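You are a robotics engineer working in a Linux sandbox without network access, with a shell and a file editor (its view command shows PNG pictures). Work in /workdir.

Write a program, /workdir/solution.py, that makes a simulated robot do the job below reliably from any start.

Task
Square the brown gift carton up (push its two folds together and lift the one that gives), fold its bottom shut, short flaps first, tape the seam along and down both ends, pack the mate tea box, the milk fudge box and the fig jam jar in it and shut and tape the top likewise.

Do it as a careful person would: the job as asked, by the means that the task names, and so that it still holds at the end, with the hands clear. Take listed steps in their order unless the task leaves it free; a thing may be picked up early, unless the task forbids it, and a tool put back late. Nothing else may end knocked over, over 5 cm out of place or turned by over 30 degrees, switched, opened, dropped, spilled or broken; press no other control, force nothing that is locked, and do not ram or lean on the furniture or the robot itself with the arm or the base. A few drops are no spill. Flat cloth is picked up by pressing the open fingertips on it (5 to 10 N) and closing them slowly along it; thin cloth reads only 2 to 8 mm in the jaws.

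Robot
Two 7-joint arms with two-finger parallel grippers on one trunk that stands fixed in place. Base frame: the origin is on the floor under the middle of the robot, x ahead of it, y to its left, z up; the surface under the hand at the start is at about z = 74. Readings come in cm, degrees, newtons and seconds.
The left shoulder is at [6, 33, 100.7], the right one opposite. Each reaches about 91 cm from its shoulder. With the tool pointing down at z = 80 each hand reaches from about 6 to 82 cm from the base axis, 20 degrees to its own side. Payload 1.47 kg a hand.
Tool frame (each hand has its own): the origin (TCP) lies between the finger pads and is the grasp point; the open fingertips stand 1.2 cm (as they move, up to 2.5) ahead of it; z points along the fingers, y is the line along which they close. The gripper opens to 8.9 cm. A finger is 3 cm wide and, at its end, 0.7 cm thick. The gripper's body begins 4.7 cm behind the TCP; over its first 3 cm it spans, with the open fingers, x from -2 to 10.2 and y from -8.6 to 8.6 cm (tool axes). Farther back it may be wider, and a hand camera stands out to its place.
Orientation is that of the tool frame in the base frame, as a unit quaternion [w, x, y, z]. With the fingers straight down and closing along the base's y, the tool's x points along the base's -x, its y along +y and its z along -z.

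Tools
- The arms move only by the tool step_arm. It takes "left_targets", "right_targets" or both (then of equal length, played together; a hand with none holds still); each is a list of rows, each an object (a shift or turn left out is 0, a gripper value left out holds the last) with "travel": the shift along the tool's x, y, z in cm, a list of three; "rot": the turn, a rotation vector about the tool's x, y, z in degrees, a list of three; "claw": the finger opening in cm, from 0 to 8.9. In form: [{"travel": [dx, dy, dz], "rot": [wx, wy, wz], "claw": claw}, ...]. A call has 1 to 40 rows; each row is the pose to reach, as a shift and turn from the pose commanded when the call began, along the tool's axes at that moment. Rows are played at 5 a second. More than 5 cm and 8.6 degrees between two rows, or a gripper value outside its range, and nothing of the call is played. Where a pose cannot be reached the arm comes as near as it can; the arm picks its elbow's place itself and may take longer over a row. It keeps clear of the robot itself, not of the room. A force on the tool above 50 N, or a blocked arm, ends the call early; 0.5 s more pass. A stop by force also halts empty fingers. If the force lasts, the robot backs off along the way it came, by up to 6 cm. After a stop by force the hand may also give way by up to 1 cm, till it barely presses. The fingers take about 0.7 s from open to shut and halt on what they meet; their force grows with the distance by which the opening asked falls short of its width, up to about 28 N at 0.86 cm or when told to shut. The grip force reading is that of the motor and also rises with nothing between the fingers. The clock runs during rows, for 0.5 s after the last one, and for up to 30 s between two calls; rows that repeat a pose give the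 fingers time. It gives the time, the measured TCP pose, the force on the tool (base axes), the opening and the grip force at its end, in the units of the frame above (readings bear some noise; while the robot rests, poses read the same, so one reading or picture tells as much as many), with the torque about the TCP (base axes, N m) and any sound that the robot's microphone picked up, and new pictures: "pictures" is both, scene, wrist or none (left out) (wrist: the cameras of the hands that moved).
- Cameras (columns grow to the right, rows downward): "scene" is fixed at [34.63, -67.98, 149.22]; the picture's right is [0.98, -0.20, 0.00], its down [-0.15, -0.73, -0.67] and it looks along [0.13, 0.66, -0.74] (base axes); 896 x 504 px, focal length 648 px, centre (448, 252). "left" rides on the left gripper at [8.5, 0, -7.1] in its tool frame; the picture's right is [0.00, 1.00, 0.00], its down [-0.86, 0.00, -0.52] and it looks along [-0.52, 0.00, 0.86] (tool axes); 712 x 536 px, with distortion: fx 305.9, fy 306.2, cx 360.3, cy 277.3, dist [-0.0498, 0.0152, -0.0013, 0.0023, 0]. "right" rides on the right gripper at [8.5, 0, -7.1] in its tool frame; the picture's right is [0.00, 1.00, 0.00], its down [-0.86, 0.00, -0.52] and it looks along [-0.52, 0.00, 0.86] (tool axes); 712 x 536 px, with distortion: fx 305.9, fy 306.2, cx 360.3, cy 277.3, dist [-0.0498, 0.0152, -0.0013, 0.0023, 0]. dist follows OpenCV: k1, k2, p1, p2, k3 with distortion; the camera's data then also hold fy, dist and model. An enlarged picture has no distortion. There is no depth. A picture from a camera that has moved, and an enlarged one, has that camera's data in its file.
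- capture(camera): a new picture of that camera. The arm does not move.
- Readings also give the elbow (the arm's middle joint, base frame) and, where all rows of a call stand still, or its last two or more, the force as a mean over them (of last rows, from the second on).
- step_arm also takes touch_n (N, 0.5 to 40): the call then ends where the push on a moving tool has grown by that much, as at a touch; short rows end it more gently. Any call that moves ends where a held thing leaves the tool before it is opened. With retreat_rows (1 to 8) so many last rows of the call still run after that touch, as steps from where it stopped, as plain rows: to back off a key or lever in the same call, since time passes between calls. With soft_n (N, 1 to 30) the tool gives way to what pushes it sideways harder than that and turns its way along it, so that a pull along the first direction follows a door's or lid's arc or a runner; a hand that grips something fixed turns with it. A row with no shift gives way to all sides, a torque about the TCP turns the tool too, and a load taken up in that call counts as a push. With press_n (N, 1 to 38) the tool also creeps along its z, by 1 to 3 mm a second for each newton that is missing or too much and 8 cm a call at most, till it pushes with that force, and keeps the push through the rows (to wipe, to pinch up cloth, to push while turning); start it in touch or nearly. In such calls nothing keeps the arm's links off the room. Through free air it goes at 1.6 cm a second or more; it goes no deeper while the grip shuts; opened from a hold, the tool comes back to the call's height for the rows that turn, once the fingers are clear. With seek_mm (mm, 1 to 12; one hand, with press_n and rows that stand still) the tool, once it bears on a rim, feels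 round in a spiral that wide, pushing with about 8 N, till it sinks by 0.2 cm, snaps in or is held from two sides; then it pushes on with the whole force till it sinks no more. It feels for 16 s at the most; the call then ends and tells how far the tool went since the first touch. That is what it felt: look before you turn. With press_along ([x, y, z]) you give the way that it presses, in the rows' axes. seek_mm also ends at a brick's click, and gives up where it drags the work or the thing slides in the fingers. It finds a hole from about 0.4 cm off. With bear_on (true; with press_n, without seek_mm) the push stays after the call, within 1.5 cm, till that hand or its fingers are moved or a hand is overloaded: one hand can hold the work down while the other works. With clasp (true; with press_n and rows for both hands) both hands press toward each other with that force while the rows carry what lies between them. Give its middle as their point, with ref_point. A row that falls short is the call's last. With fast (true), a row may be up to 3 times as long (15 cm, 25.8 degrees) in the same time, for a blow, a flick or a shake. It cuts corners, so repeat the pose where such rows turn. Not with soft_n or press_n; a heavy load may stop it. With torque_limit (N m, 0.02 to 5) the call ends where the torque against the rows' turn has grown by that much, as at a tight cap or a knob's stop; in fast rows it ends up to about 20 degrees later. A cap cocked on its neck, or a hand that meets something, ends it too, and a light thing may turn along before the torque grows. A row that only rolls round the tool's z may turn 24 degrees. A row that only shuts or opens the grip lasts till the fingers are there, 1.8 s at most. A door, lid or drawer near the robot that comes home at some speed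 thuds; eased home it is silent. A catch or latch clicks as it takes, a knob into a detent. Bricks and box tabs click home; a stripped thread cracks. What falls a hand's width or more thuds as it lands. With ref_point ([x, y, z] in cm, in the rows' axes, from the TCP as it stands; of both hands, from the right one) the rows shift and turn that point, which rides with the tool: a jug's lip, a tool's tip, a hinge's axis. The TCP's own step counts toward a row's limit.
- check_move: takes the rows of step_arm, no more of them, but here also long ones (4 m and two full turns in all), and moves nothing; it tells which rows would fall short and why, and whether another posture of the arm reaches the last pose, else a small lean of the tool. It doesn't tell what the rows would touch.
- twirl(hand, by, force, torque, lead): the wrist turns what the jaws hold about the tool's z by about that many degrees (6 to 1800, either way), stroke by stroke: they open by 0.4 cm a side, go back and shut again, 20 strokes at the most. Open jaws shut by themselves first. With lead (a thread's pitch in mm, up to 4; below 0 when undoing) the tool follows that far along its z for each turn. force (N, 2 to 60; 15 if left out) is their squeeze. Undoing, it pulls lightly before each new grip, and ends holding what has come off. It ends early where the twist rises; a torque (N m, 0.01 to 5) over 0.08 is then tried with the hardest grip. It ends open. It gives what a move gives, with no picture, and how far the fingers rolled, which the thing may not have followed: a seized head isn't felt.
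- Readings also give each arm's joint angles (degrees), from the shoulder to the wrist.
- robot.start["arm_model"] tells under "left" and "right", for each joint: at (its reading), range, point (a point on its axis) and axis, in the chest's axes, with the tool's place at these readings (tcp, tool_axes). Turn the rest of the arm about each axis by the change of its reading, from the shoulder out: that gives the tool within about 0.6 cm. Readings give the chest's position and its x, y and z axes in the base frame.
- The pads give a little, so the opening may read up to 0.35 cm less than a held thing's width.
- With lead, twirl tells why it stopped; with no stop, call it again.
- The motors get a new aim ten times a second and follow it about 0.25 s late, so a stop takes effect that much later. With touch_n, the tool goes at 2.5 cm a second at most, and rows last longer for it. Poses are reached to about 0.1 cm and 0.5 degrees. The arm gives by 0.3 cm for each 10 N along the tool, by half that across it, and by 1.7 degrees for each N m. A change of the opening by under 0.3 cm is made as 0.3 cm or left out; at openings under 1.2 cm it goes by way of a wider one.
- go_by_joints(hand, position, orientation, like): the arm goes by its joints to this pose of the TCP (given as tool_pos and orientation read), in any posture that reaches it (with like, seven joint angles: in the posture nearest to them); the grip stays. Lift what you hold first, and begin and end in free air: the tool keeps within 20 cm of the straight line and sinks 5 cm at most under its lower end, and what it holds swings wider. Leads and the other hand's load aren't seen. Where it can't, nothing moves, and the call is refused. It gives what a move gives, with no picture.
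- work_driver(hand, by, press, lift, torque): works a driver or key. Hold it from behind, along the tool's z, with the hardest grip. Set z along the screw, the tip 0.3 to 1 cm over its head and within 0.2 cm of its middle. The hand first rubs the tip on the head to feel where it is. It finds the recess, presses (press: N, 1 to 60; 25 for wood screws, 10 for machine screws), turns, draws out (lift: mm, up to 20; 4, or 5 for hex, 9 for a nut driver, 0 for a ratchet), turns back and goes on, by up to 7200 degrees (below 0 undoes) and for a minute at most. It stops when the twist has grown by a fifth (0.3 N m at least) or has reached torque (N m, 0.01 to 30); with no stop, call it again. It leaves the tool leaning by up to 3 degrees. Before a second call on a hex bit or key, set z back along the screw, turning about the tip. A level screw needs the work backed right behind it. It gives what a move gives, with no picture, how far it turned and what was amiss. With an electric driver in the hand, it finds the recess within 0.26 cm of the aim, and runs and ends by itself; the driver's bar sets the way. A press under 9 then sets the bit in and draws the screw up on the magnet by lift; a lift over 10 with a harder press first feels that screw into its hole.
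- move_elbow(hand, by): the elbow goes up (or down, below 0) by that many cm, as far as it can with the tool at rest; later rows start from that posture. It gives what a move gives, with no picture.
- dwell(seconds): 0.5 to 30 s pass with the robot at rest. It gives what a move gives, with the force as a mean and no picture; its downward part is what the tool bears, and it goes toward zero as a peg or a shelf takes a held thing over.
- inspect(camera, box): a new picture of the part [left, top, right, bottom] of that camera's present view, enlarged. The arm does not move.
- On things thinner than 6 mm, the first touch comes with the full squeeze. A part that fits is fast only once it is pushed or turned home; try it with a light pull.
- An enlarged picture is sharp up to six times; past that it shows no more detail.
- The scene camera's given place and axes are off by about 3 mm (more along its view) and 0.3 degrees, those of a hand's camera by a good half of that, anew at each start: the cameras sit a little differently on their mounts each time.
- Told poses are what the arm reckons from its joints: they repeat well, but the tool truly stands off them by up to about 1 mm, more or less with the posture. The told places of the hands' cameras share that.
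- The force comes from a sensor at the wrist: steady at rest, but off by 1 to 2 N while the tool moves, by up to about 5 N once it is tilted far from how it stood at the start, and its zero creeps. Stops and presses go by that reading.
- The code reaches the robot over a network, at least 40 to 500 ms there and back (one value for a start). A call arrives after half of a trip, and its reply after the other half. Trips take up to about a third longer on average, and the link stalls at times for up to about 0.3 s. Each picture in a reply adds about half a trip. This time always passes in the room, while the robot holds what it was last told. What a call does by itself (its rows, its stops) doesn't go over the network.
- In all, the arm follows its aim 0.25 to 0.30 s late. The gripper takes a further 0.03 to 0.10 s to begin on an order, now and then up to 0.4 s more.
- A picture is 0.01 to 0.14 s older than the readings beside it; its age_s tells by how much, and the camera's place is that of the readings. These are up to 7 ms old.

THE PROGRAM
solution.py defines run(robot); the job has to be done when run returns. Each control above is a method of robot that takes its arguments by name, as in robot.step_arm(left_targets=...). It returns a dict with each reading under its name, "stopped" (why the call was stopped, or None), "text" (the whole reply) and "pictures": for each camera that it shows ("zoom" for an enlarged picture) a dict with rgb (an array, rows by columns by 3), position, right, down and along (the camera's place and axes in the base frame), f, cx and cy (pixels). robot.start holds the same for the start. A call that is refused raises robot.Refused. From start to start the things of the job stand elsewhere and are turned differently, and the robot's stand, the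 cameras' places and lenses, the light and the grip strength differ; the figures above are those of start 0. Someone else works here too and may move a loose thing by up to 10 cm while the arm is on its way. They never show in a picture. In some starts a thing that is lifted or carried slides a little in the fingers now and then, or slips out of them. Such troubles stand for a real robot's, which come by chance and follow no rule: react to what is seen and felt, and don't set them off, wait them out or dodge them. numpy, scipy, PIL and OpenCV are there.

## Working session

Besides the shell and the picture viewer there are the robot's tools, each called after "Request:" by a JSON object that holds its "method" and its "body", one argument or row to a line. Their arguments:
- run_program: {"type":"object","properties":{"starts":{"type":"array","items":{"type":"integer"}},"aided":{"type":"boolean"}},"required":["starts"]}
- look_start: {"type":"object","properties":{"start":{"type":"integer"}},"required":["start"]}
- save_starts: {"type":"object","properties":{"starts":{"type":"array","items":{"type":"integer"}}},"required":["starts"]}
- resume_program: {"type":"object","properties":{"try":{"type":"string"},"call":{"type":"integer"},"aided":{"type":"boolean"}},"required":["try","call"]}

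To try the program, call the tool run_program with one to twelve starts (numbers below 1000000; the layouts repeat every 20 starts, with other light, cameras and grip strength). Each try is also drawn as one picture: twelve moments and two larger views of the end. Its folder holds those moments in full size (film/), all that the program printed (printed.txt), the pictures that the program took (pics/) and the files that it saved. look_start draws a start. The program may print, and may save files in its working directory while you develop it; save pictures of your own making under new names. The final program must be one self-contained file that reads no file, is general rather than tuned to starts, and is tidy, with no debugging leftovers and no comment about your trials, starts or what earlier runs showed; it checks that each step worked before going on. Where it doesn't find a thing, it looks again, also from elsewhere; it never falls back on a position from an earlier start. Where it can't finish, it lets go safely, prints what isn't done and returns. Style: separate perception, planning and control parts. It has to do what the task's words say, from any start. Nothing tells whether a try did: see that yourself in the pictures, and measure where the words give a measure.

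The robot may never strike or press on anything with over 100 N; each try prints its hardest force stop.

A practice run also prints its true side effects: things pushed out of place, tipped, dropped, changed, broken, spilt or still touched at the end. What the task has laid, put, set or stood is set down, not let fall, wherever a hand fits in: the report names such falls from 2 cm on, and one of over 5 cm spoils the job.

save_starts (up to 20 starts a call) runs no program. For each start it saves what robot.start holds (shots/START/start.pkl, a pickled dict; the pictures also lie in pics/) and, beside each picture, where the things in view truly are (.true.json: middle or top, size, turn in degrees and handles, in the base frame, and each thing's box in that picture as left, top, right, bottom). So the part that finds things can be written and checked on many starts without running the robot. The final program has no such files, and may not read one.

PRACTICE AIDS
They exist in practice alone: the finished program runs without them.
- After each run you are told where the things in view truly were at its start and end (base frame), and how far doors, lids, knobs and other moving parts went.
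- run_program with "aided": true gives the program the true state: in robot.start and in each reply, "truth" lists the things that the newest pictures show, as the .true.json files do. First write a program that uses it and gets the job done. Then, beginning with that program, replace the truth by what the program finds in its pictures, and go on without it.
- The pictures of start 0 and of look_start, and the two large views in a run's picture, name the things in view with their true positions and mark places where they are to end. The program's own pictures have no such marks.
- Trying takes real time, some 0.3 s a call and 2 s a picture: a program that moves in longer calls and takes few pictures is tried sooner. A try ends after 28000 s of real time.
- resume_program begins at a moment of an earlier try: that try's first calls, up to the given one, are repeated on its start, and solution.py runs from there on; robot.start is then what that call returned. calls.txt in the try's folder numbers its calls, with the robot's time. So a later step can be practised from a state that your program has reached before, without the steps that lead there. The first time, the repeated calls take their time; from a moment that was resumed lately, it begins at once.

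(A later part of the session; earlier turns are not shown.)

View /workdir/v/m0.png

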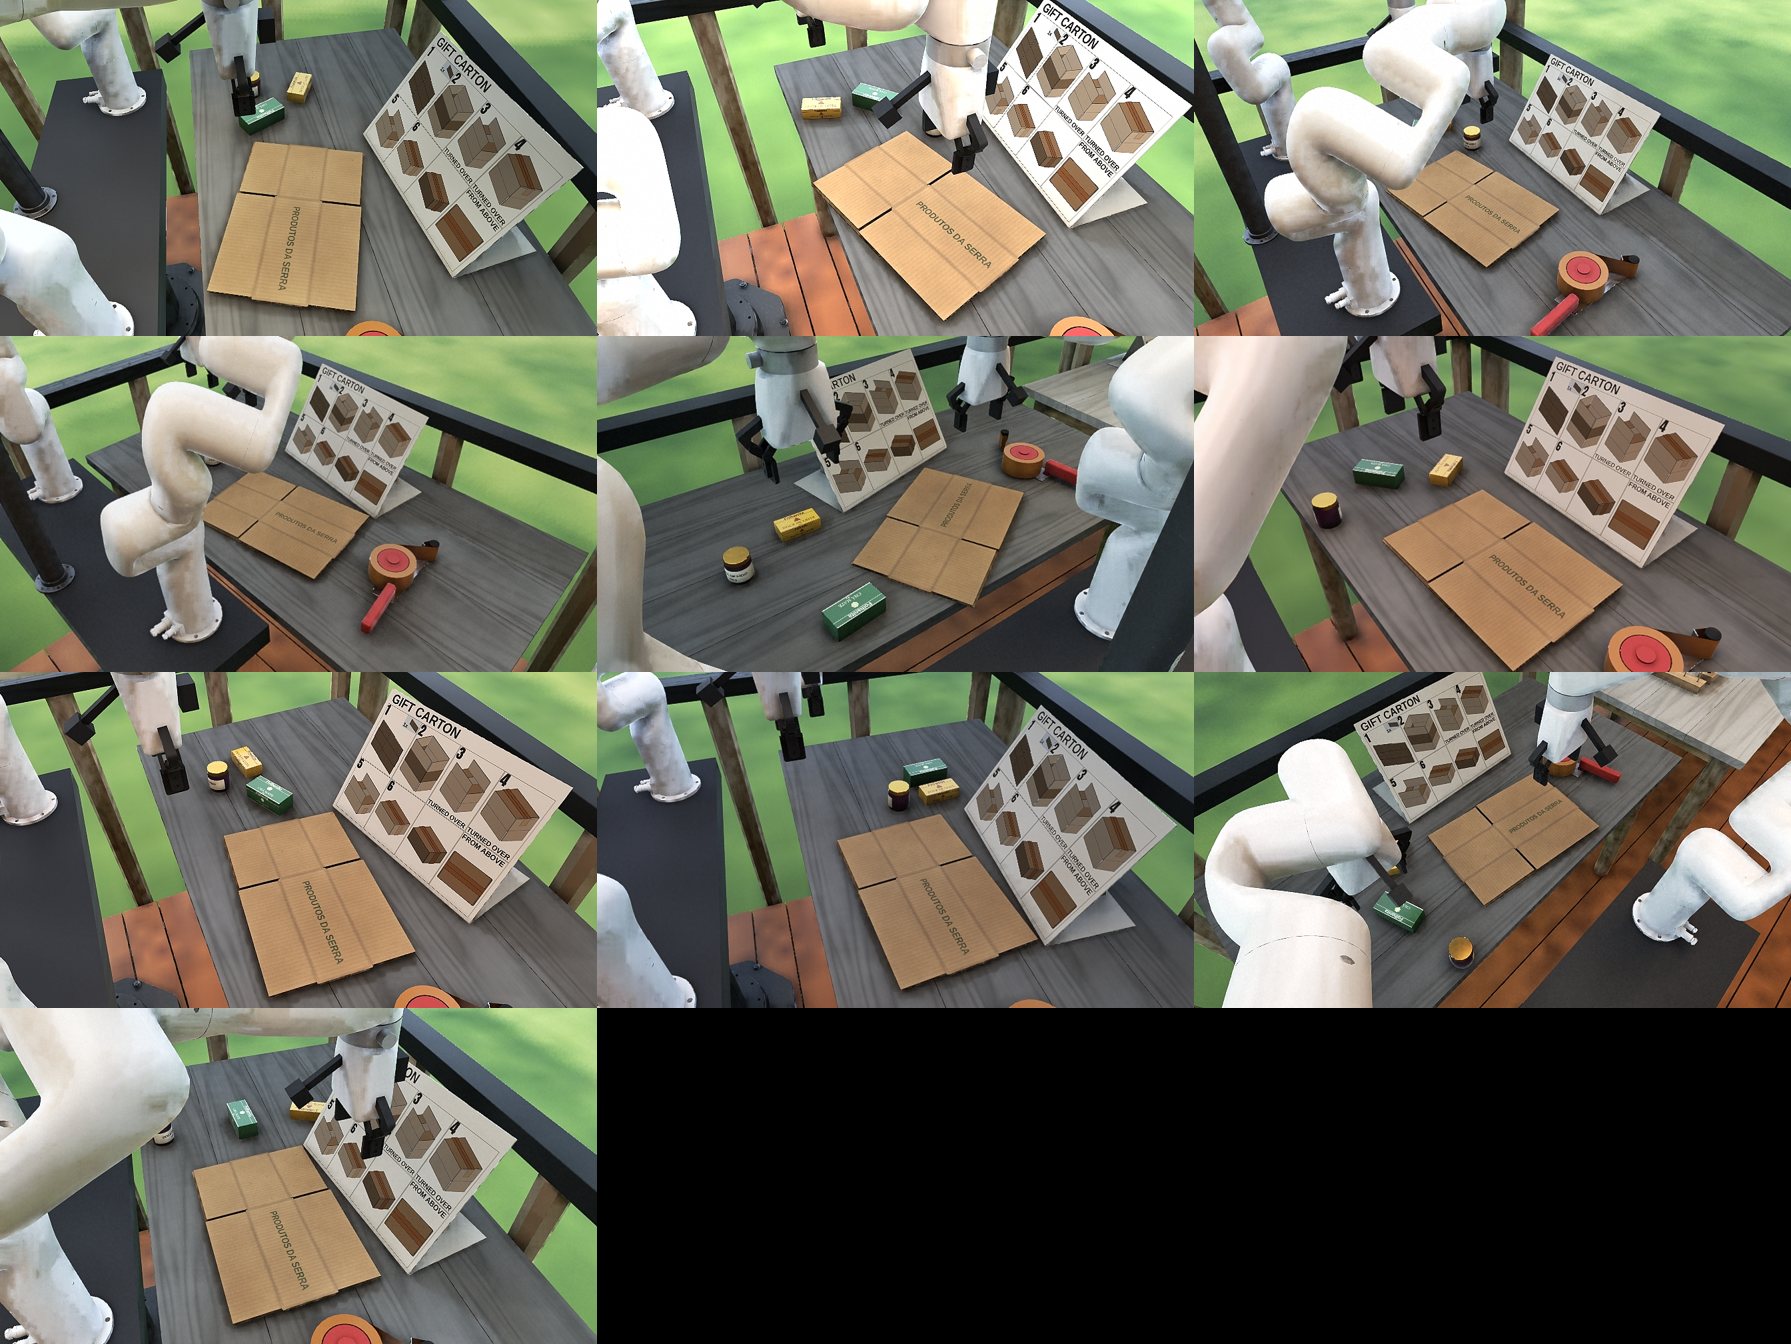

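View /workdir/v/m1.png

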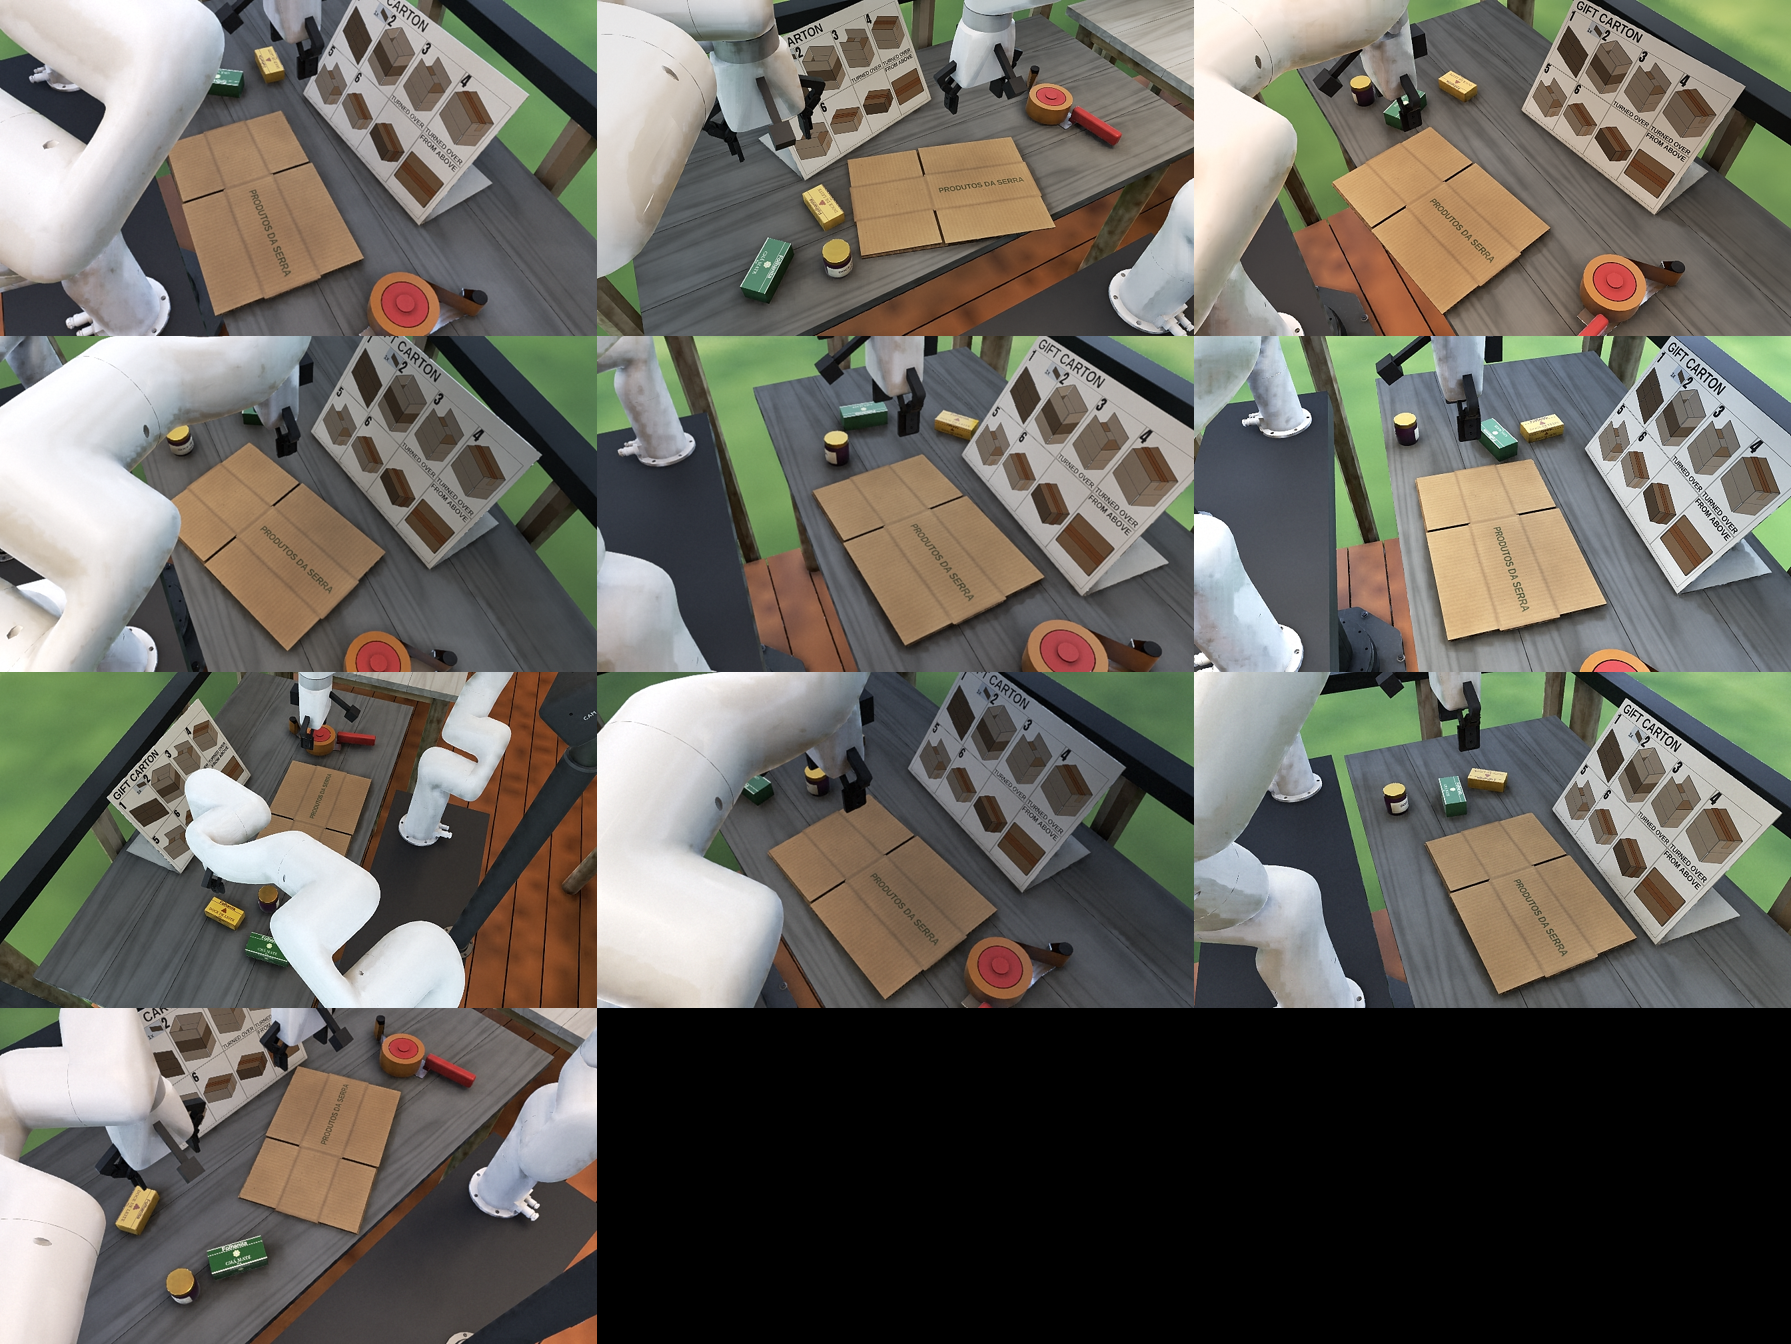

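```bash
cd /workdir; mkdir -p dev; cat > dev/base.py <<'E'
import numpy as np, cv2, json, pickle
from scipy.spatial.transform import Rotation as Rot
np.set_printoptions(precision=2, suppress=True, linewidth=150)
def unit(v):
    v=np.asarray(v,float); return v/np.linalg.norm(v)
def q2R(q): return Rot.from_quat([q[1],q[2],q[3],q[0]]).as_matrix()
def R2q(R):
    q=Rot.from_matrix(R).as_quat(); return [float(q[3]),float(q[0]),float(q[1]),float(q[2])]
def frame(z,y=None,x=None):
    z=unit(z)
    if y is not None:
        y=np.asarray(y,float); y=unit(y-z*(y@z)); x=np.cross(y,z)
    else:
        x=np.asarray(x,float); x=unit(x-z*(x@z)); y=np.cross(z,x)
    return np.column_stack([x,y,z])
def rot(axis,deg): return Rot.from_rotvec(unit(axis)*np.radians(deg)).as_matrix()
DOWN=frame([0,0,-1],y=[0,1,0])
class Bot:
    def __init__(s,robot):
        s.r=robot; s.last=robot.start; s.n=0
        s.p={};s.R={}
        for h in('left','right'): s.sync(h)
    def sync(s,h):
        s.p[h]=np.array(s.last[h+'_tool_pos'],float); s.R[h]=q2R(s.last[h+'_orientation'])
    def move(s,left=None,right=None,step=4.0,turn=8.0,hold=0,**kw):
        """each: list of (p,R,claw) waypoints"""
        W={h:w for h,w in(('left',left),('right',right)) if w is not None}
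        for h in W:
            if isinstance(W[h],tuple): W[h]=[W[h]]
        n=max(len(w) for w in W.values())
        cur={h:(s.p[h],s.R[h]) for h in W}; rows={h:[] for h in W}
        for i in range(n):
            k=1; T={}
            for h,w in W.items():
                p,R,c=w[min(i,len(w)-1)]
                p=cur[h][0] if p is None else np.asarray(p,float); R=cur[h][1] if R is None else R
                rv=Rot.from_matrix(cur[h][1].T@R).as_rotvec(); T[h]=(p,R,c,rv)
                k=max(k,int(np.ceil(np.linalg.norm(p-cur[h][0])/step)),int(np.ceil(np.degrees(np.linalg.norm(rv))/turn)))
            for h,(p,R,c,rv) in T.items():
                for j in range(1,k+1):
                    rows[h].append((cur[h][0]+(p-cur[h][0])*j/k,cur[h][1]@Rot.from_rotvec(rv*j/k).as_matrix(),c))
                cur[h]=(p,R)
        for h in W: rows[h]+= [rows[h][-1]]*hold
        N=len(next(iter(rows.values())))
        pics=kw.pop('pictures',None)
        for a in range(0,N,40):
            A={}
            for h in W:
                L=[]
                for p,R,c in rows[h][a:a+40]:
                    d={'travel':(s.R[h].T@(p-s.p[h])).tolist(),'rot':np.degrees(Rot.from_matrix(s.R[h].T@R).as_rotvec()).tolist()}
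                    if c is not None: d['claw']=float(c)
                    L.append(d)
                A[h+'_targets']=L
            if pics and a+40>=N: A['pictures']=pics
            s.last=s.r.step_arm(**A,**kw)
            for h in W:
                p,R,c=rows[h][min(a+40,N)-1]; s.p[h]=p;s.R[h]=R
            bad=s.last['stopped']
            for h in W:
                e=np.linalg.norm(s.p[h]-s.last[h+'_tool_pos']); ea=np.degrees(Rot.from_matrix(s.R[h].T@q2R(s.last[h+'_orientation'])).magnitude())
                if bad or e>1.5 or ea>5 or 'press_n' in kw or 'soft_n' in kw:
                    print('  !',h,'stopped',bad,'err %.2f %.1f'%(e,ea)); s.sync(h)
            if bad: break
        return s.last
    def say(s,tag=''):
        L=s.last
        print(tag,'t=%.1f'%L['time'],*['%s p%s F%s g%.2f/%.0f'%(h[0].upper(),np.array(L[h+'_tool_pos']),np.array(L[h+'_contact_force']),L[h+'_finger_gap'],L[h+'_finger_force']) for h in('left','right')])
    def cam_pose(s,target,dist,along,right):
        """tool pose whose camera looks at target"""
        a=unit(along); r=np.asarray(right,float); r=unit(r-a*(r@a)); d=np.cross(a,r)
        C=np.column_stack([[0,1,0],unit([-.856,0,-.517]),unit([-.517,0,.856])])
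        R=np.column_stack([r,d,a])@C.T
        return np.asarray(target)-a*dist-R@np.array([8.5,0,-7.1]),R
def truth(rep): return {t['name'].replace('brown gift carton','c').strip():t for t in (rep.get('truth') or [])} if not isinstance(rep.get('truth'),dict) else {t['name'].replace('brown gift carton','c').strip():t for t in rep['truth']['things']}
E
cat > dev/e1.py <<'E'
def run(robot):
    b=Bot(robot)
    print(type(robot.start['truth']), str(robot.start['truth'])[:300])
    robot.inspect(camera='scene',box=[530,40,880,420])
    g=np.array([47.,-52,77])
    p,R=b.cam_pose(g,30,[0,0,-1],[0,1,0])
    r=b.move(right=(p,R,None),pictures='wrist'); print(r['text']); print(truth(r).get('red tape gun'))
    for al,rt in (([0.6,0,-.7],[0,1,0]),([0,-.7,-.7],[0,1,0.]),):
        pass
    t=truth(r).get('red tape gun')
    if t: g=np.array(t['centre'])
    p,R=b.cam_pose(g+[5,0,0],22,[0,0,-1],[0,1,0])
    r=b.move(right=(p,R,None),pictures='wrist');b.say()
    robot.inspect(camera='right',box=[200,130,520,440])
    p,R=b.cam_pose(g+[7,0,0],24,[0.3,.65,-.7],[0,1,0])
    r=b.move(right=(p,R,None),pictures='wrist');b.say()
    robot.inspect(camera='right',box=[200,130,520,440])
    p,R=b.cam_pose(g+[7,0,0],24,[0.3,-.65,-.7],[0,1,0])
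    r=b.move(right=(p,R,None),pictures='wrist');b.say()
    robot.inspect(camera='right',box=[200,130,520,440])
    print(truth(r))
E
cat dev/base.py dev/e1.py > solution.py
```

```text
(no output)
```

Request:
{"method": "run_program", "body": {
  "starts": [0],
  "aided": true
}}

```text
start 0: the program ran to its end; ended at 9 s after 8 calls; force stops 0; side effects: none; picture: runs/002_start0/film.png
truly, at the start (base frame, cm): brown gift carton middle [47.9, -6.2, 74.2], turned -110.0 degrees; mate tea box middle [42.2, 16.9, 76.0], turned -154.0 degrees; brown gift carton inside top [43.7, -4.7, 82.8], turned -110.0 degrees; milk fudge box middle [54.4, 27.5, 75.5], turned 64.0 degrees; fig jam jar middle [41.1, 29.4, 77.0], turned -80.0 degrees; brown gift carton back bottom flap middle [33.4, -19.1, 75.2], turned to 0.0 degrees (shut 90.0, open 0.0); brown gift carton back wall middle [42.2, -22.2, 75.2], turned to 178.0 degrees (shut 90.0, open 0.0); brown gift carton right bottom flap middle [32.6, -22.5, 74.5], turned to -0.0 degrees (shut 90.0, open 0.0); brown gift carton front bottom flap middle [39.1, -3.1, 74.2], turned to 0.0 degrees (shut 90.0, open 0.0); brown gift carton right wall middle [41.0, -25.6, 74.5], turned to 2.0 degrees (shut 90.0, open 0.0); brown gift carton left bottom flap middle [40.7, 0.1, 74.9], turned to 0.0 degrees (shut 90.0, open 0.0); brown gift carton left wall middle [49.1, -2.9, 74.9], turned to 2.0 degrees (shut 90.0, open 0.0); brown gift carton back top flap middle [51.0, -25.4, 75.2], turned to 0.0 degrees (shut 90.0, open 0.0); brown gift carton right top flap middle [49.5, -28.6, 74.5], turned to -0.0 degrees (shut 90.0, open 0.0); brown gift carton front top flap middle [56.8, -9.4, 74.2],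 turned to 0.0 degrees (shut 90.0, open 0.0); brown gift carton left top flap middle [57.6, -6.0, 74.9], turned to 0.0 degrees (shut 90.0, open 0.0)
truly, at the end (base frame, cm): brown gift carton middle [47.9, -6.2, 74.2], turned -110.0 degrees; mate tea box middle [42.2, 16.9, 76.0], turned -154.0 degrees; brown gift carton inside top [43.7, -4.7, 82.8], turned -110.0 degrees; milk fudge box middle [54.4, 27.5, 75.5], turned 64.0 degrees; fig jam jar middle [41.1, 29.4, 77.0], turned -80.0 degrees; red tape gun middle [47.9, -48.6, 76.9], turned 10.0 degrees; brown gift carton back top flap middle [51.0, -25.4, 75.2], turned to 0.0 degrees (shut 90.0, open 0.0); brown gift carton right wall middle [41.0, -25.6, 74.5], turned to 2.0 degrees (shut 90.0, open 0.0); brown gift carton back wall middle [42.2, -22.2, 75.2], turned to 178.0 degrees (shut 90.0, open 0.0); brown gift carton right bottom flap middle [32.6, -22.5, 74.5], turned to -0.0 degrees (shut 90.0, open 0.0); brown gift carton back bottom flap middle [33.4, -19.1, 75.2], turned to 0.0 degrees (shut 90.0, open 0.0); brown gift carton front top flap middle [56.8, -9.4, 74.2], turned to 0.0 degrees (shut 90.0, open 0.0); leaflet middle [78.5, -12.9, 87.3], turned -83.0 degrees; brown gift carton left top flap middle [57.6, -6.0, 74.9], turned to 0.0 degrees (shut 90.0, open 0.0); brown gift carton left wall middle [49.1, -2.9, 74.9], turned to 2.0 degrees (shut 90.0, open 0.0); brown gift carton front bottom flap middle [39.1, -3.1, 74.2], turned to 0.0 degrees (shut 90.0, open 0.0)
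truly, parts that move: brown gift carton back bottom flap turns from 90 (shut) to 0 (open) degrees: 0 at the start, 0 to 0 on the way, 0 at the end; brown gift carton back wall turns from 90 (shut) to 0 (open) degrees: 178 at the start, 178 to 178 on the way, 178 at the end; brown gift carton right bottom flap turns from 90 (shut) to 0 (open) degrees: -0 at the start, -0 to -0 on the way, -0 at the end; brown gift carton front bottom flap turns from 90 (shut) to 0 (open) degrees: 0 at the start, 0 to 0 on the way, 0 at the end; brown gift carton right wall turns from 90 (shut) to 0 (open) degrees: 2 at the start, 2 to 2 on the way, 2 at the end; brown gift carton left bottom flap turns from 90 (shut) to 0 (open) degrees: 0 at the start, 0 to 0 on the way, 0 at the end; brown gift carton left wall turns from 90 (shut) to 0 (open) degrees: 2 at the start, 2 to 2 on the way, 2 at the end; brown gift carton back top flap turns from 90 (shut) to 0 (open) degrees: 0 at the start, 0 to 0 on the way, 0 at the end
7.0], 'size': [5.4, 5.4, 6.1], 'yaw': -80.0, 'tilt': 0, 'foot_top_z': [74.0, 80.1]}, 'red tape gun': {'name': 'red tape gun', 'centre': [47.9, -48.6, 76.9], 'size': [30.7, 12.5, 5.8], 'yaw': 10.0, 'tilt': 0, 'foot_top_z': [74.0, 79.8], 'handles': [[39.0, -51.9, 76.9]]}, 'c right top flap': {'name': 'brown gift carton right top flap', 'centre': [49.5, -28.6, 74.5], 'handles': [[52.8, -29.8, 74.5]], 'moves': 'turns', 'axis': [-0.34, -0.94, 0.03], 'pivot': [45.4, -27.1, 74.5], 'now': -0.0, 'shut_open': [90.0, 0.0]}, 'c back top flap': {'name': 'brown gift carton back top flap', 'centre': [51.0, -25.4, 75.2], 'handles': [[54.3, -26.6, 75.2]], 'moves': 'turns', 'axis': [0.34, 0.94, 0.0], 'pivot': [47.0, -23.9, 75.2], 'now': 0.0, 'shut_open': [90.0, 0.0]}, 'c right wall': {'name':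 'brown gift carton right wall', 'centre': [41.0, -25.6, 74.5], 'moves': 'turns', 'axis': [-0.94, 0.34, 0.0], 'pivot': [43.9, -17.5, 74.3], 'now': 2.0, 'shut_open': [90.0, 0.0]}, 'c back wall': {'name': 'brown gift carton back wall', 'centre': [42.2, -22.2, 75.2], 'moves': 'turns', 'axis': [-0.94, 0.34, 0.0], 'pivot': [38.2, -33.5, 75.0], 'now': 178.0, 'shut_open': [90.0, 0.0]}, 'c right bottom flap': {'name': 'brown gift carton right bottom flap', 'centre': [32.6, -22.5, 74.5], 'handles': [[30.2, -18.8, 74.4]], 'moves': 'turns', 'axis': [0.34, 0.94, -0.03], 'pivot': [36.6, -24.0, 74.5], 'now': -0.0, 'shut_open': [90.0, 0.0]}, 'c back bottom flap': {'name': 'brown gift carton back bottom flap', 'centre': [33.4, -19.1, 75.2], 'handles': [[28.8, -21.6, 75.2]], 'moves': 'turns', 'axis': [-0.34, -0.94, 0.0], 'pivot': [37.4, -20.5, 75.2], 'now': 0.0, 'shut_open': [90.0, 0.0]}, 'c front top flap': {'name': 'brown gift carton front top flap', 'centre': [56.8, -9.4, 74.2], 'handles': [[60.1, -10.6, 74.2]], 'moves': 'turns', 'axis': [-0.34, -0.94, 0.0], 'pivot': [52.7, -8.0, 74.2], 'now': 0.0, 'shut_open': [90.0, 0.0]}, 'leaflet': {'name': 'leaflet', 'centre': [78.5, -12.9, 87.3], 'size': [42.0, 19.3, 26.5], 'yaw': -83.0, 'tilt': 0, 'foot_top_z': [74.0, 100.5]}, 'c left top flap': {'name': 'brown gift carton left top flap', 'centre': [57.6, -6.0, 74.9], 'handles': [[60.9, -7.2, 74.9]], 'moves': 'turns', 'axis': [0.34, 0.94, -0.03], 'pivot': [53.5, -4.5, 74.9], 'now': 0.0, 'shut_open': [90.0, 0.0]}, 'c left wall': {'name': 'brown gift carton left wall', 'centre': [49.1, -2.9, 74.9], 'moves': 'turns', 'axis': [-0.94, 0.34, 0.0], 'pivot': [46.3, -10.9, 75.0], 'now': 2.0, 'shut_open': [90.0, 0.0]}}
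```

```bash
cd /workdir; ls runs/002_start0 runs/002_start0/pics; cat runs/002_start0/calls.txt | cut -c1-200; cut -c1-300 runs/002_start0/printed.txt | head -30
```

```text
runs/002_start0:
calls.txt
film
film.png
pics
printed.txt
solution.py

runs/002_start0/pics:
000_left.json
000_left.png
000_right.json
000_right.png
000_scene.json
000_scene.png
001_zoom.json
001_zoom.png
002_right.json
002_right.png
003_right.json
003_right.png
004_zoom.json
004_zoom.png
005_right.json
005_right.png
007_zoom.json
007_zoom.png
008_right.json
008_right.png
009_zoom.json
009_zoom.png
1 0.1 s inspect
2 3.1 s step_arm
3 4.4 s step_arm
4 4.5 s inspect
5 6.2 s step_arm
6 6.3 s inspect
7 8.8 s step_arm
8 8.8 s inspect
<class 'list'> [{'name': 'brown gift carton', 'centre': [47.9, -6.2, 74.2], 'size': [24.0, 10.1, 0.4], 'yaw': -110.0, 'tilt': 0, 'foot_top_z': [74.0, 74.3]}, {'name': 'mate tea box', 'centre': [42.2, 16.9, 76.0], 'size': [11.0, 5.0, 4.0], 'yaw': -154.0, 'tilt': 0, 'foot_top_z': [74.0, 78.0]}, {'name
time: 3.1
left_tool_pos: [38.9, 25.06, 109.09]
left_orientation: [0.0, 0.0, 1.0, 0.0]
left_contact_force: [0.2, 0.1, -0.2]
left_moment: [-0.02, 0.02, 0.0]
left_finger_gap: 8.87
left_finger_force: 0.2
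left_joint angles: [34.6, -28.2, -15.7, 122.1, -7.4, 85.3, -158.6]
left_elbow: [-0.89, 39.49, 128.91]
right_tool_pos: [50.69, -51.92, 96.53]
right_orientation: [-0.271, 0.0, 0.962, 0.001]
right_contact_force: [0.9, 0.1, 0.2]
right_moment: [0.03, 0.08, 0.02]
right_finger_gap: 8.87
right_finger_force: 0.1
right_joint angles: [120.7, -49.4, -109.9, 73.8, -42.3, 117.5, -173.8]
right_elbow: [22.2, -50.59, 118.41]
right joints allow a turn about the tool's z of: [360.0, -10.0]
chest position: [0.03, 0.02, 100.7]
chest axes: [[1.0, 0.0, -0.0002], [0.0, 1.0, -0.0002], [0.0002, 0.0002, 1.0]]
{'name': 'red tape gun', 'centre': [47.9, -48.6, 76.9], 'size': [30.7, 12.5, 5.8], 'yaw': 10.0, 'tilt': 0, 'foot_top_z': [74.0, 79.8], 'handles': [[39.0, -51.9, 76.9]]}
 t=4.4 L p[ 38.87  25.07 109.09] F[-0.1  0.1  0.2] g8.87/0 R p[ 56.58 -48.64  88.46] F[ 0.1 -0.6  0.2] g8.87/0
  ! right stopped None err 3.77 19.5
 t=6.2 L p[ 38.9   25.04 109.1 ] F[ 0.   0.  -0.1] g8.87/0 R p[ 54.97 -53.71  87.99] F[0.6 0.  0.6] g8.87/0
 t=8.8 L p[ 38.91  25.01 109.1 ] F[ 0.2  0.  -0.2] g8.87/0 R p[ 54.1  -39.87  87.77] F[ 0.2 -0.9  0. ] g8.87/0
{'c': {'name': 'brown gift carton', 'centre': [47.9, -6.2, 74.2], 'size': [24.0, 10.1, 0.4], 'yaw': -110.0, 'tilt': 0, 'foot_top_z': [74.0, 74.3]}, 'mate tea box': {'name': 'mate tea box', 'centre': [42.2, 16.9, 76.0], 'size': [11.0, 5.0, 4.0], 'yaw': -154.0, 'tilt': 0, 'foot_top_z': [74.0, 78.0]}, 
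```

View /workdir/runs/002_start0/pics/001_zoom.png

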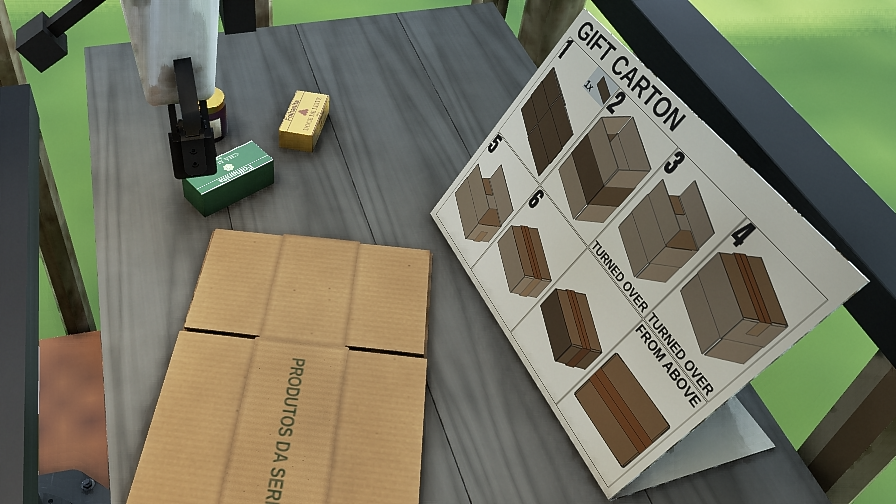

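View /workdir/runs/002_start0/pics/004_zoom.png

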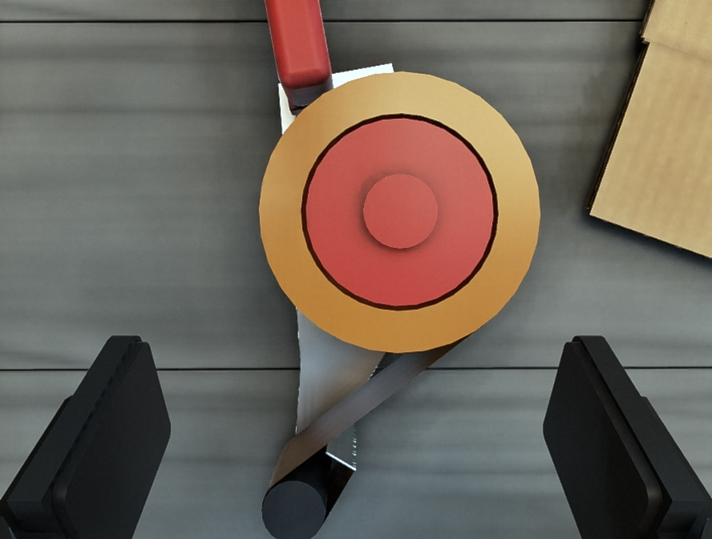

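View /workdir/runs/002_start0/pics/007_zoom.png

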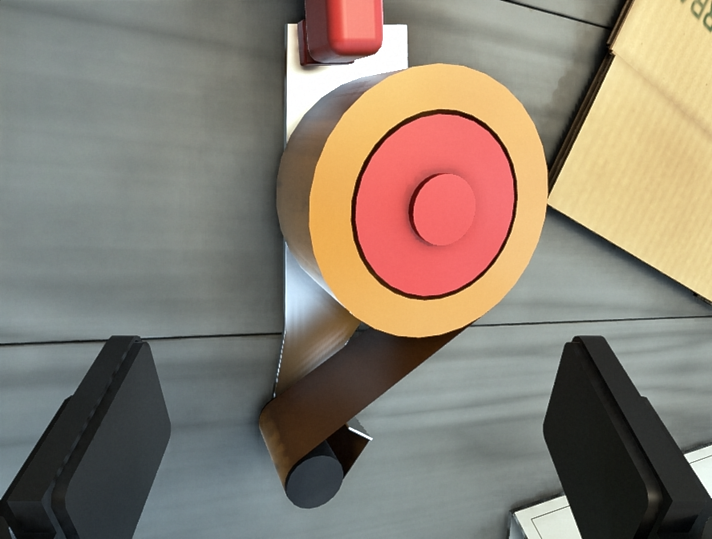

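View /workdir/runs/002_start0/pics/009_zoom.png

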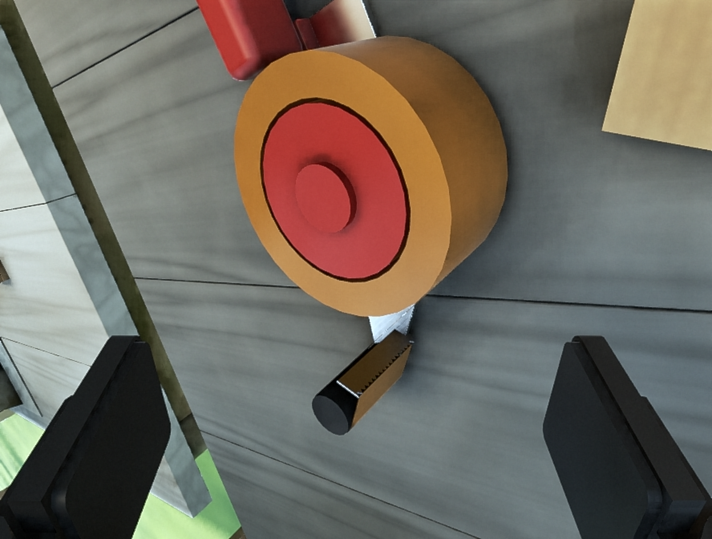

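```bash
cd /workdir; cat >> dev/base.py <<'E'
Z=np.array([0,0,1.])
def angles(rep):
    T=truth(rep); o=[]
    for n,k in (('right wall','RW'),('back wall','BW'),('left wall','LW'),('left bottom flap','lb'),('right bottom flap','rb'),('front bottom flap','fb'),('back bottom flap','bb'),('left top flap','lt'),('right top flap','rt'),('front top flap','ft'),('back top flap','bt')):
        if 'c '+n in T: o.append('%s%.0f'%(k,T['c '+n]['now']))
    c=T.get('c')
    return ' '.join(o)+(' | %s y%s t%s'%(c['centre'],c['yaw'],c['tilt']) if c else '')
def tip(gap): return 1.2+1.3*np.sqrt(max(0,1-(gap/8.9)**2))
E
cat > dev/e2.py <<'E'
def run(robot):
    b=Bot(robot)
    T=truth(robot.start); c=np.array(T['c']['centre']); a=np.radians(T['c']['yaw'])
    u=np.array([np.cos(a),np.sin(a),0]); v=np.cross(Z,u); c[2]=74
    FL=c-12*u; H=c+12*u; FR=c+29.2*u
    t=np.radians(35)
    RL=frame(-Z*np.cos(t)+u*np.sin(t),x=-v)
    RR=frame(-Z*np.cos(t)-u*np.sin(t),x=-v)
    # left: closed fingers, lower outer corner 0.1 over the table
    pl=FL-2.0*u+Z*(0.1+0.7*np.sin(t))-RL[:,2]*2.5
    g=4.0
    def right_at(q): # q: inner tip corner of the lower finger
        n=RR[:,1]*np.sign(RR[2,1])
        return q+n*g/2-RR[:,2]*tip(g)
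    pr=right_at(FR+1.5*u+Z*(0.1+0.7*np.sin(t)))
    b.move(left=[(pl+15*Z,RL,0),(pl+2*Z,RL,0)],right=[(pr+15*Z,RR,g),(pr+2*Z,RR,g)])
    r=b.move(left=(pl-1*Z,None,None),touch_n=3,step=0.3); b.say('Ltouch'); print(pl)
    pl=b.p['left']+0.12*Z
    r=b.move(right=(pr-1*Z,None,None),touch_n=3,step=0.3); b.say('Rtouch'); print(pr)
    pr=b.p['right']+0.12*Z
    r=b.move(left=(pl+1.3*u,None,None),right=(pr,None,None),pictures='both'); b.say(); print(angles(r))
    for i in range(12):
        r=b.move(right=(b.p['right']-0.4*u,None,None),hold=2,step=0.2,pictures='scene'); b.say(i); print('   ',angles(r))
        if np.linalg.norm(r['right_contact_force'])>30: break
    robot.capture(camera='right')
E
cat dev/base.py dev/e2.py > solution.py
```

```text
(no output)
```

Request:
{"method": "run_program", "body": {
  "starts": [0],
  "aided": true
}}

```text
start 0: the program ran to its end; ended at 29 s after 17 calls; force stops 0; side effects: gift carton right is still touched; gift carton back is still touched; gift carton left is still touched; picture: runs/003_start0/film.png
truly, at the start (base frame, cm): brown gift carton middle [47.9, -6.2, 74.2], turned -110.0 degrees; mate tea box middle [42.2, 16.9, 76.0], turned -154.0 degrees; brown gift carton inside top [43.7, -4.7, 82.8], turned -110.0 degrees; milk fudge box middle [54.4, 27.5, 75.5], turned 64.0 degrees; fig jam jar middle [41.1, 29.4, 77.0], turned -80.0 degrees; brown gift carton back bottom flap middle [33.4, -19.1, 75.2], turned to 0.0 degrees (shut 90.0, open 0.0); brown gift carton back wall middle [42.2, -22.2, 75.2], turned to 178.0 degrees (shut 90.0, open 0.0); brown gift carton right bottom flap middle [32.6, -22.5, 74.5], turned to -0.0 degrees (shut 90.0, open 0.0); brown gift carton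 front bottom flap middle [39.1, -3.1, 74.2], turned to 0.0 degrees (shut 90.0, open 0.0); brown gift carton right wall middle [41.0, -25.6, 74.5], turned to 2.0 degrees (shut 90.0, open 0.0); brown gift carton left bottom flap middle [40.7, 0.1, 74.9], turned to 0.0 degrees (shut 90.0, open 0.0); brown gift carton left wall middle [49.1, -2.9, 74.9], turned to 2.0 degrees (shut 90.0, open 0.0); brown gift carton back top flap middle [51.0, -25.4, 75.2], turned to 0.0 degrees (shut 90.0, open 0.0); brown gift carton right top flap middle [49.5, -28.6, 74.5], turned to -0.0 degrees (shut 90.0, open 0.0); brown gift carton front top flap middle [56.8, -9.4, 74.2], turned to 0.0 degrees (shut 90.0, open 0.0); brown gift carton left top flap middle [57.6, -6.0, 74.9], turned to 0.0 degrees (shut 90.0, open 0.0)
truly, at the end (base frame, cm): brown gift carton middle [48.4, -5.2, 74.7], turned -110.0 degrees; mate tea box middle [42.2, 16.9, 76.0], turned -154.0 degrees; brown gift carton inside top [44.4, -3.3, 83.4], turned -110.0 degrees; milk fudge box middle [54.4, 27.5, 75.5], turned 64.0 degrees; fig jam jar middle [41.1, 29.4, 77.0], turned -80.0 degrees; brown gift carton right wall middle [41.4, -24.4, 75.9], turned to 2.0 degrees (shut 90.0, open 0.0); brown gift carton left wall middle [49.6, -1.9, 75.2], turned to 2.0 degrees (shut 90.0, open 0.0); brown gift carton back wall middle [42.7, -21.1, 76.4], turned to 178.0 degrees (shut 90.0, open 0.0); brown gift carton right bottom flap middle [33.0, -21.4, 75.9], turned to -0.0 degrees (shut 90.0, open 0.0); brown gift carton right top flap middle [49.9, -27.5, 75.9], turned to -0.0 degrees (shut 90.0, open 0.0); brown gift carton left bottom flap middle [41.2, 1.2, 75.2], turned to 0.0 degrees (shut 90.0, open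 0.0); brown gift carton left top flap middle [58.1, -4.9, 75.2], turned to 0.0 degrees (shut 90.0, open 0.0); brown gift carton back bottom flap middle [33.8, -17.9, 76.4], turned to 0.0 degrees (shut 90.0, open 0.0); brown gift carton back top flap middle [51.5, -24.3, 76.4], turned to 0.0 degrees (shut 90.0, open 0.0); brown gift carton front bottom flap middle [39.6, -2.0, 74.7], turned to -0.0 degrees (shut 90.0, open 0.0); brown gift carton front top flap middle [57.3, -8.4, 74.7], turned to 0.0 degrees (shut 90.0, open 0.0)
truly, parts that move: brown gift carton back bottom flap turns from 90 (shut) to 0 (open) degrees: 0 at the start, 0 to 0 on the way, 0 at the end; brown gift carton back wall turns from 90 (shut) to 0 (open) degrees: 178 at the start, 178 to 178 on the way, 178 at the end; brown gift carton right bottom flap turns from 90 (shut) to 0 (open) degrees: -0 at the start, -0 to -0 on the way, -0 at the end; brown gift carton front bottom flap turns from 90 (shut) to 0 (open) degrees: 0 at the start, 0 to 0 on the way, -0 at the end; brown gift carton right wall turns from 90 (shut) to 0 (open) degrees: 2 at the start, 2 to 2 on the way, 2 at the end; brown gift carton left bottom flap turns from 90 (shut) to 0 (open) degrees: 0 at the start, 0 to 0 on the way, 0 at the end; brown gift carton left wall turns from 90 (shut) to 0 (open) degrees: 2 at the start, 2 to 2 on the way, 2 at the end; brown gift carton back top flap turns from 90 (shut) to 0 (open) degrees: 0 at the start, 0 to 0 on the way, 0 at the end
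.58]
 t=8.8 L p[52.76  7.1  76.39] F[ 0.7  0.2 -0.1] g0.00/23 R p[ 37.46 -34.79  77.55] F[ 0.3 -0.3 -0.2] g4.05/0
RW2 BW178 LW2 lb0 rb-0 fb0 bb0 lt0 rt-0 ft0 bt0 | [47.9, -6.2, 74.2] y-110.0 t0
0 t=10.6 L p[52.76  7.09 76.39] F[0.7 0.1 0. ] g0.00/23 R p[ 37.6  -34.42  77.61] F[ 0.3 -0.4  0.4] g4.05/0
    RW2 BW178 LW2 lb0 rb-0 fb0 bb0 lt0 rt-0 ft0 bt0 | [47.9, -6.2, 74.2] y-110.0 t0
1 t=12.2 L p[52.76  7.09 76.4 ] F[0.7 0.1 0. ] g0.00/22 R p[ 37.73 -34.05  77.6 ] F[ 0.5 -0.2  0.3] g4.05/0
    RW2 BW178 LW2 lb0 rb-0 fb0 bb0 lt0 rt-0 ft0 bt0 | [47.9, -6.2, 74.2] y-110.0 t0
2 t=13.9 L p[52.76  7.09 76.39] F[0.6 0.2 0.1] g0.00/23 R p[ 37.92 -33.66  77.61] F[ 0.3 -0.1  0.2] g4.05/0
    RW2 BW178 LW2 lb0 rb-0 fb0 bb0 lt0 rt-0 ft0 bt0 | [47.9, -6.2, 74.2] y-110.0 t0
3 t=15.5 L p[52.76  7.09 76.39] F[0.6 0.1 0. ] g0.00/22 R p[ 38.   -33.35  77.63] F[0.2 0.1 0.2] g4.05/0
    RW2 BW178 LW2 lb0 rb-0 fb0 bb0 lt0 rt-0 ft0 bt0 | [47.9, -6.2, 74.2] y-110.0 t0
4 t=17.2 L p[52.76  7.09 76.39] F[0.6 0.2 0. ] g0.00/23 R p[ 38.1  -32.92  77.6 ] F[ 0.4 -0.3 -0.3] g4.05/0
    RW2 BW178 LW2 lb0 rb-0 fb0 bb0 lt0 rt-0 ft0 bt0 | [48.0, -6.1, 74.2] y-110.0 t0
5 t=18.8 L p[52.8   7.13 76.42] F[1.3 1.3 0.2] g0.00/23 R p[ 38.3  -32.53  77.56] F[-0.3 -1.2 -0.4] g4.05/1
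    RW2 BW178 LW2 lb0 rb-0 fb0 bb0 lt0 rt-0 ft0 bt0 | [48.2, -5.8, 74.2] y-110.0 t0
6 t=20.5 L p[52.85  7.25 76.42] F[1.7 3.5 0.6] g0.00/23 R p[ 38.42 -32.3   77.53] F[-1.2 -4.2 -0.4] g4.12/2
    RW2 BW178 LW2 lb0 rb-0 fb0 bb0 lt0 rt-0 ft0 bt0 | [48.2, -5.6, 74.2] y-110.0 t0
7 t=22.1 L p[52.88  7.29 76.42] F[1.7 4.1 0.7] g0.00/23 R p[ 38.55 -31.94  77.57] F[-1.4 -3.9 -0.3] g4.08/2
    RW2 BW178 LW2 lb0 rb-0 fb0 bb0 lt0 rt-0 ft0 bt0 | [48.2, -5.6, 74.3] y-110.0 t1
8 t=23.8 L p[52.87  7.27 76.41] F[1.8 3.8 0.5] g0.00/23 R p[ 38.7  -31.51  77.59] F[-0.8 -3.3 -0.2] g4.08/2
    RW2 BW178 LW2 lb0 rb-0 fb0 bb0 lt0 rt-0 ft0 bt0 | [48.2, -5.6, 74.5] y-110.0 t2
9 t=26.0 L p[52.87  7.28 76.41] F[1.8 3.8 0.6] g0.00/22 R p[ 38.88 -31.18  77.6 ] F[-0.9 -3.1  0.3] g4.08/2
    RW2 BW178 LW2 lb0 rb-0 fb-0 bb0 lt0 rt-0 ft0 bt0 | [48.2, -5.6, 74.7] y-110.0 t2
10 t=27.7 L p[52.94  7.42 76.42] F[2.6 5.9 0.7] g0.00/23 R p[ 38.98 -30.95  77.58] F[-1.9 -6.5  0.4] g4.12/4
    RW2 BW178 LW2 lb0 rb-0 fb-0 bb0 lt0 rt-0 ft0 bt0 | [48.3, -5.4, 74.7] y-110.0 t2
11 t=29.3 L p[53.04  7.46 76.56] F[3.1 7.6 3.1] g0.00/23 R p[ 39.07 -30.67  77.6 ] F[-2.7 -9.   0.3] g4.16/4
    RW2 BW178 LW2 lb0 rb-0 fb-0 bb0 lt0 rt-0 ft0 bt0 | [48.4, -5.2, 74.7] y-110.0 t2
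```

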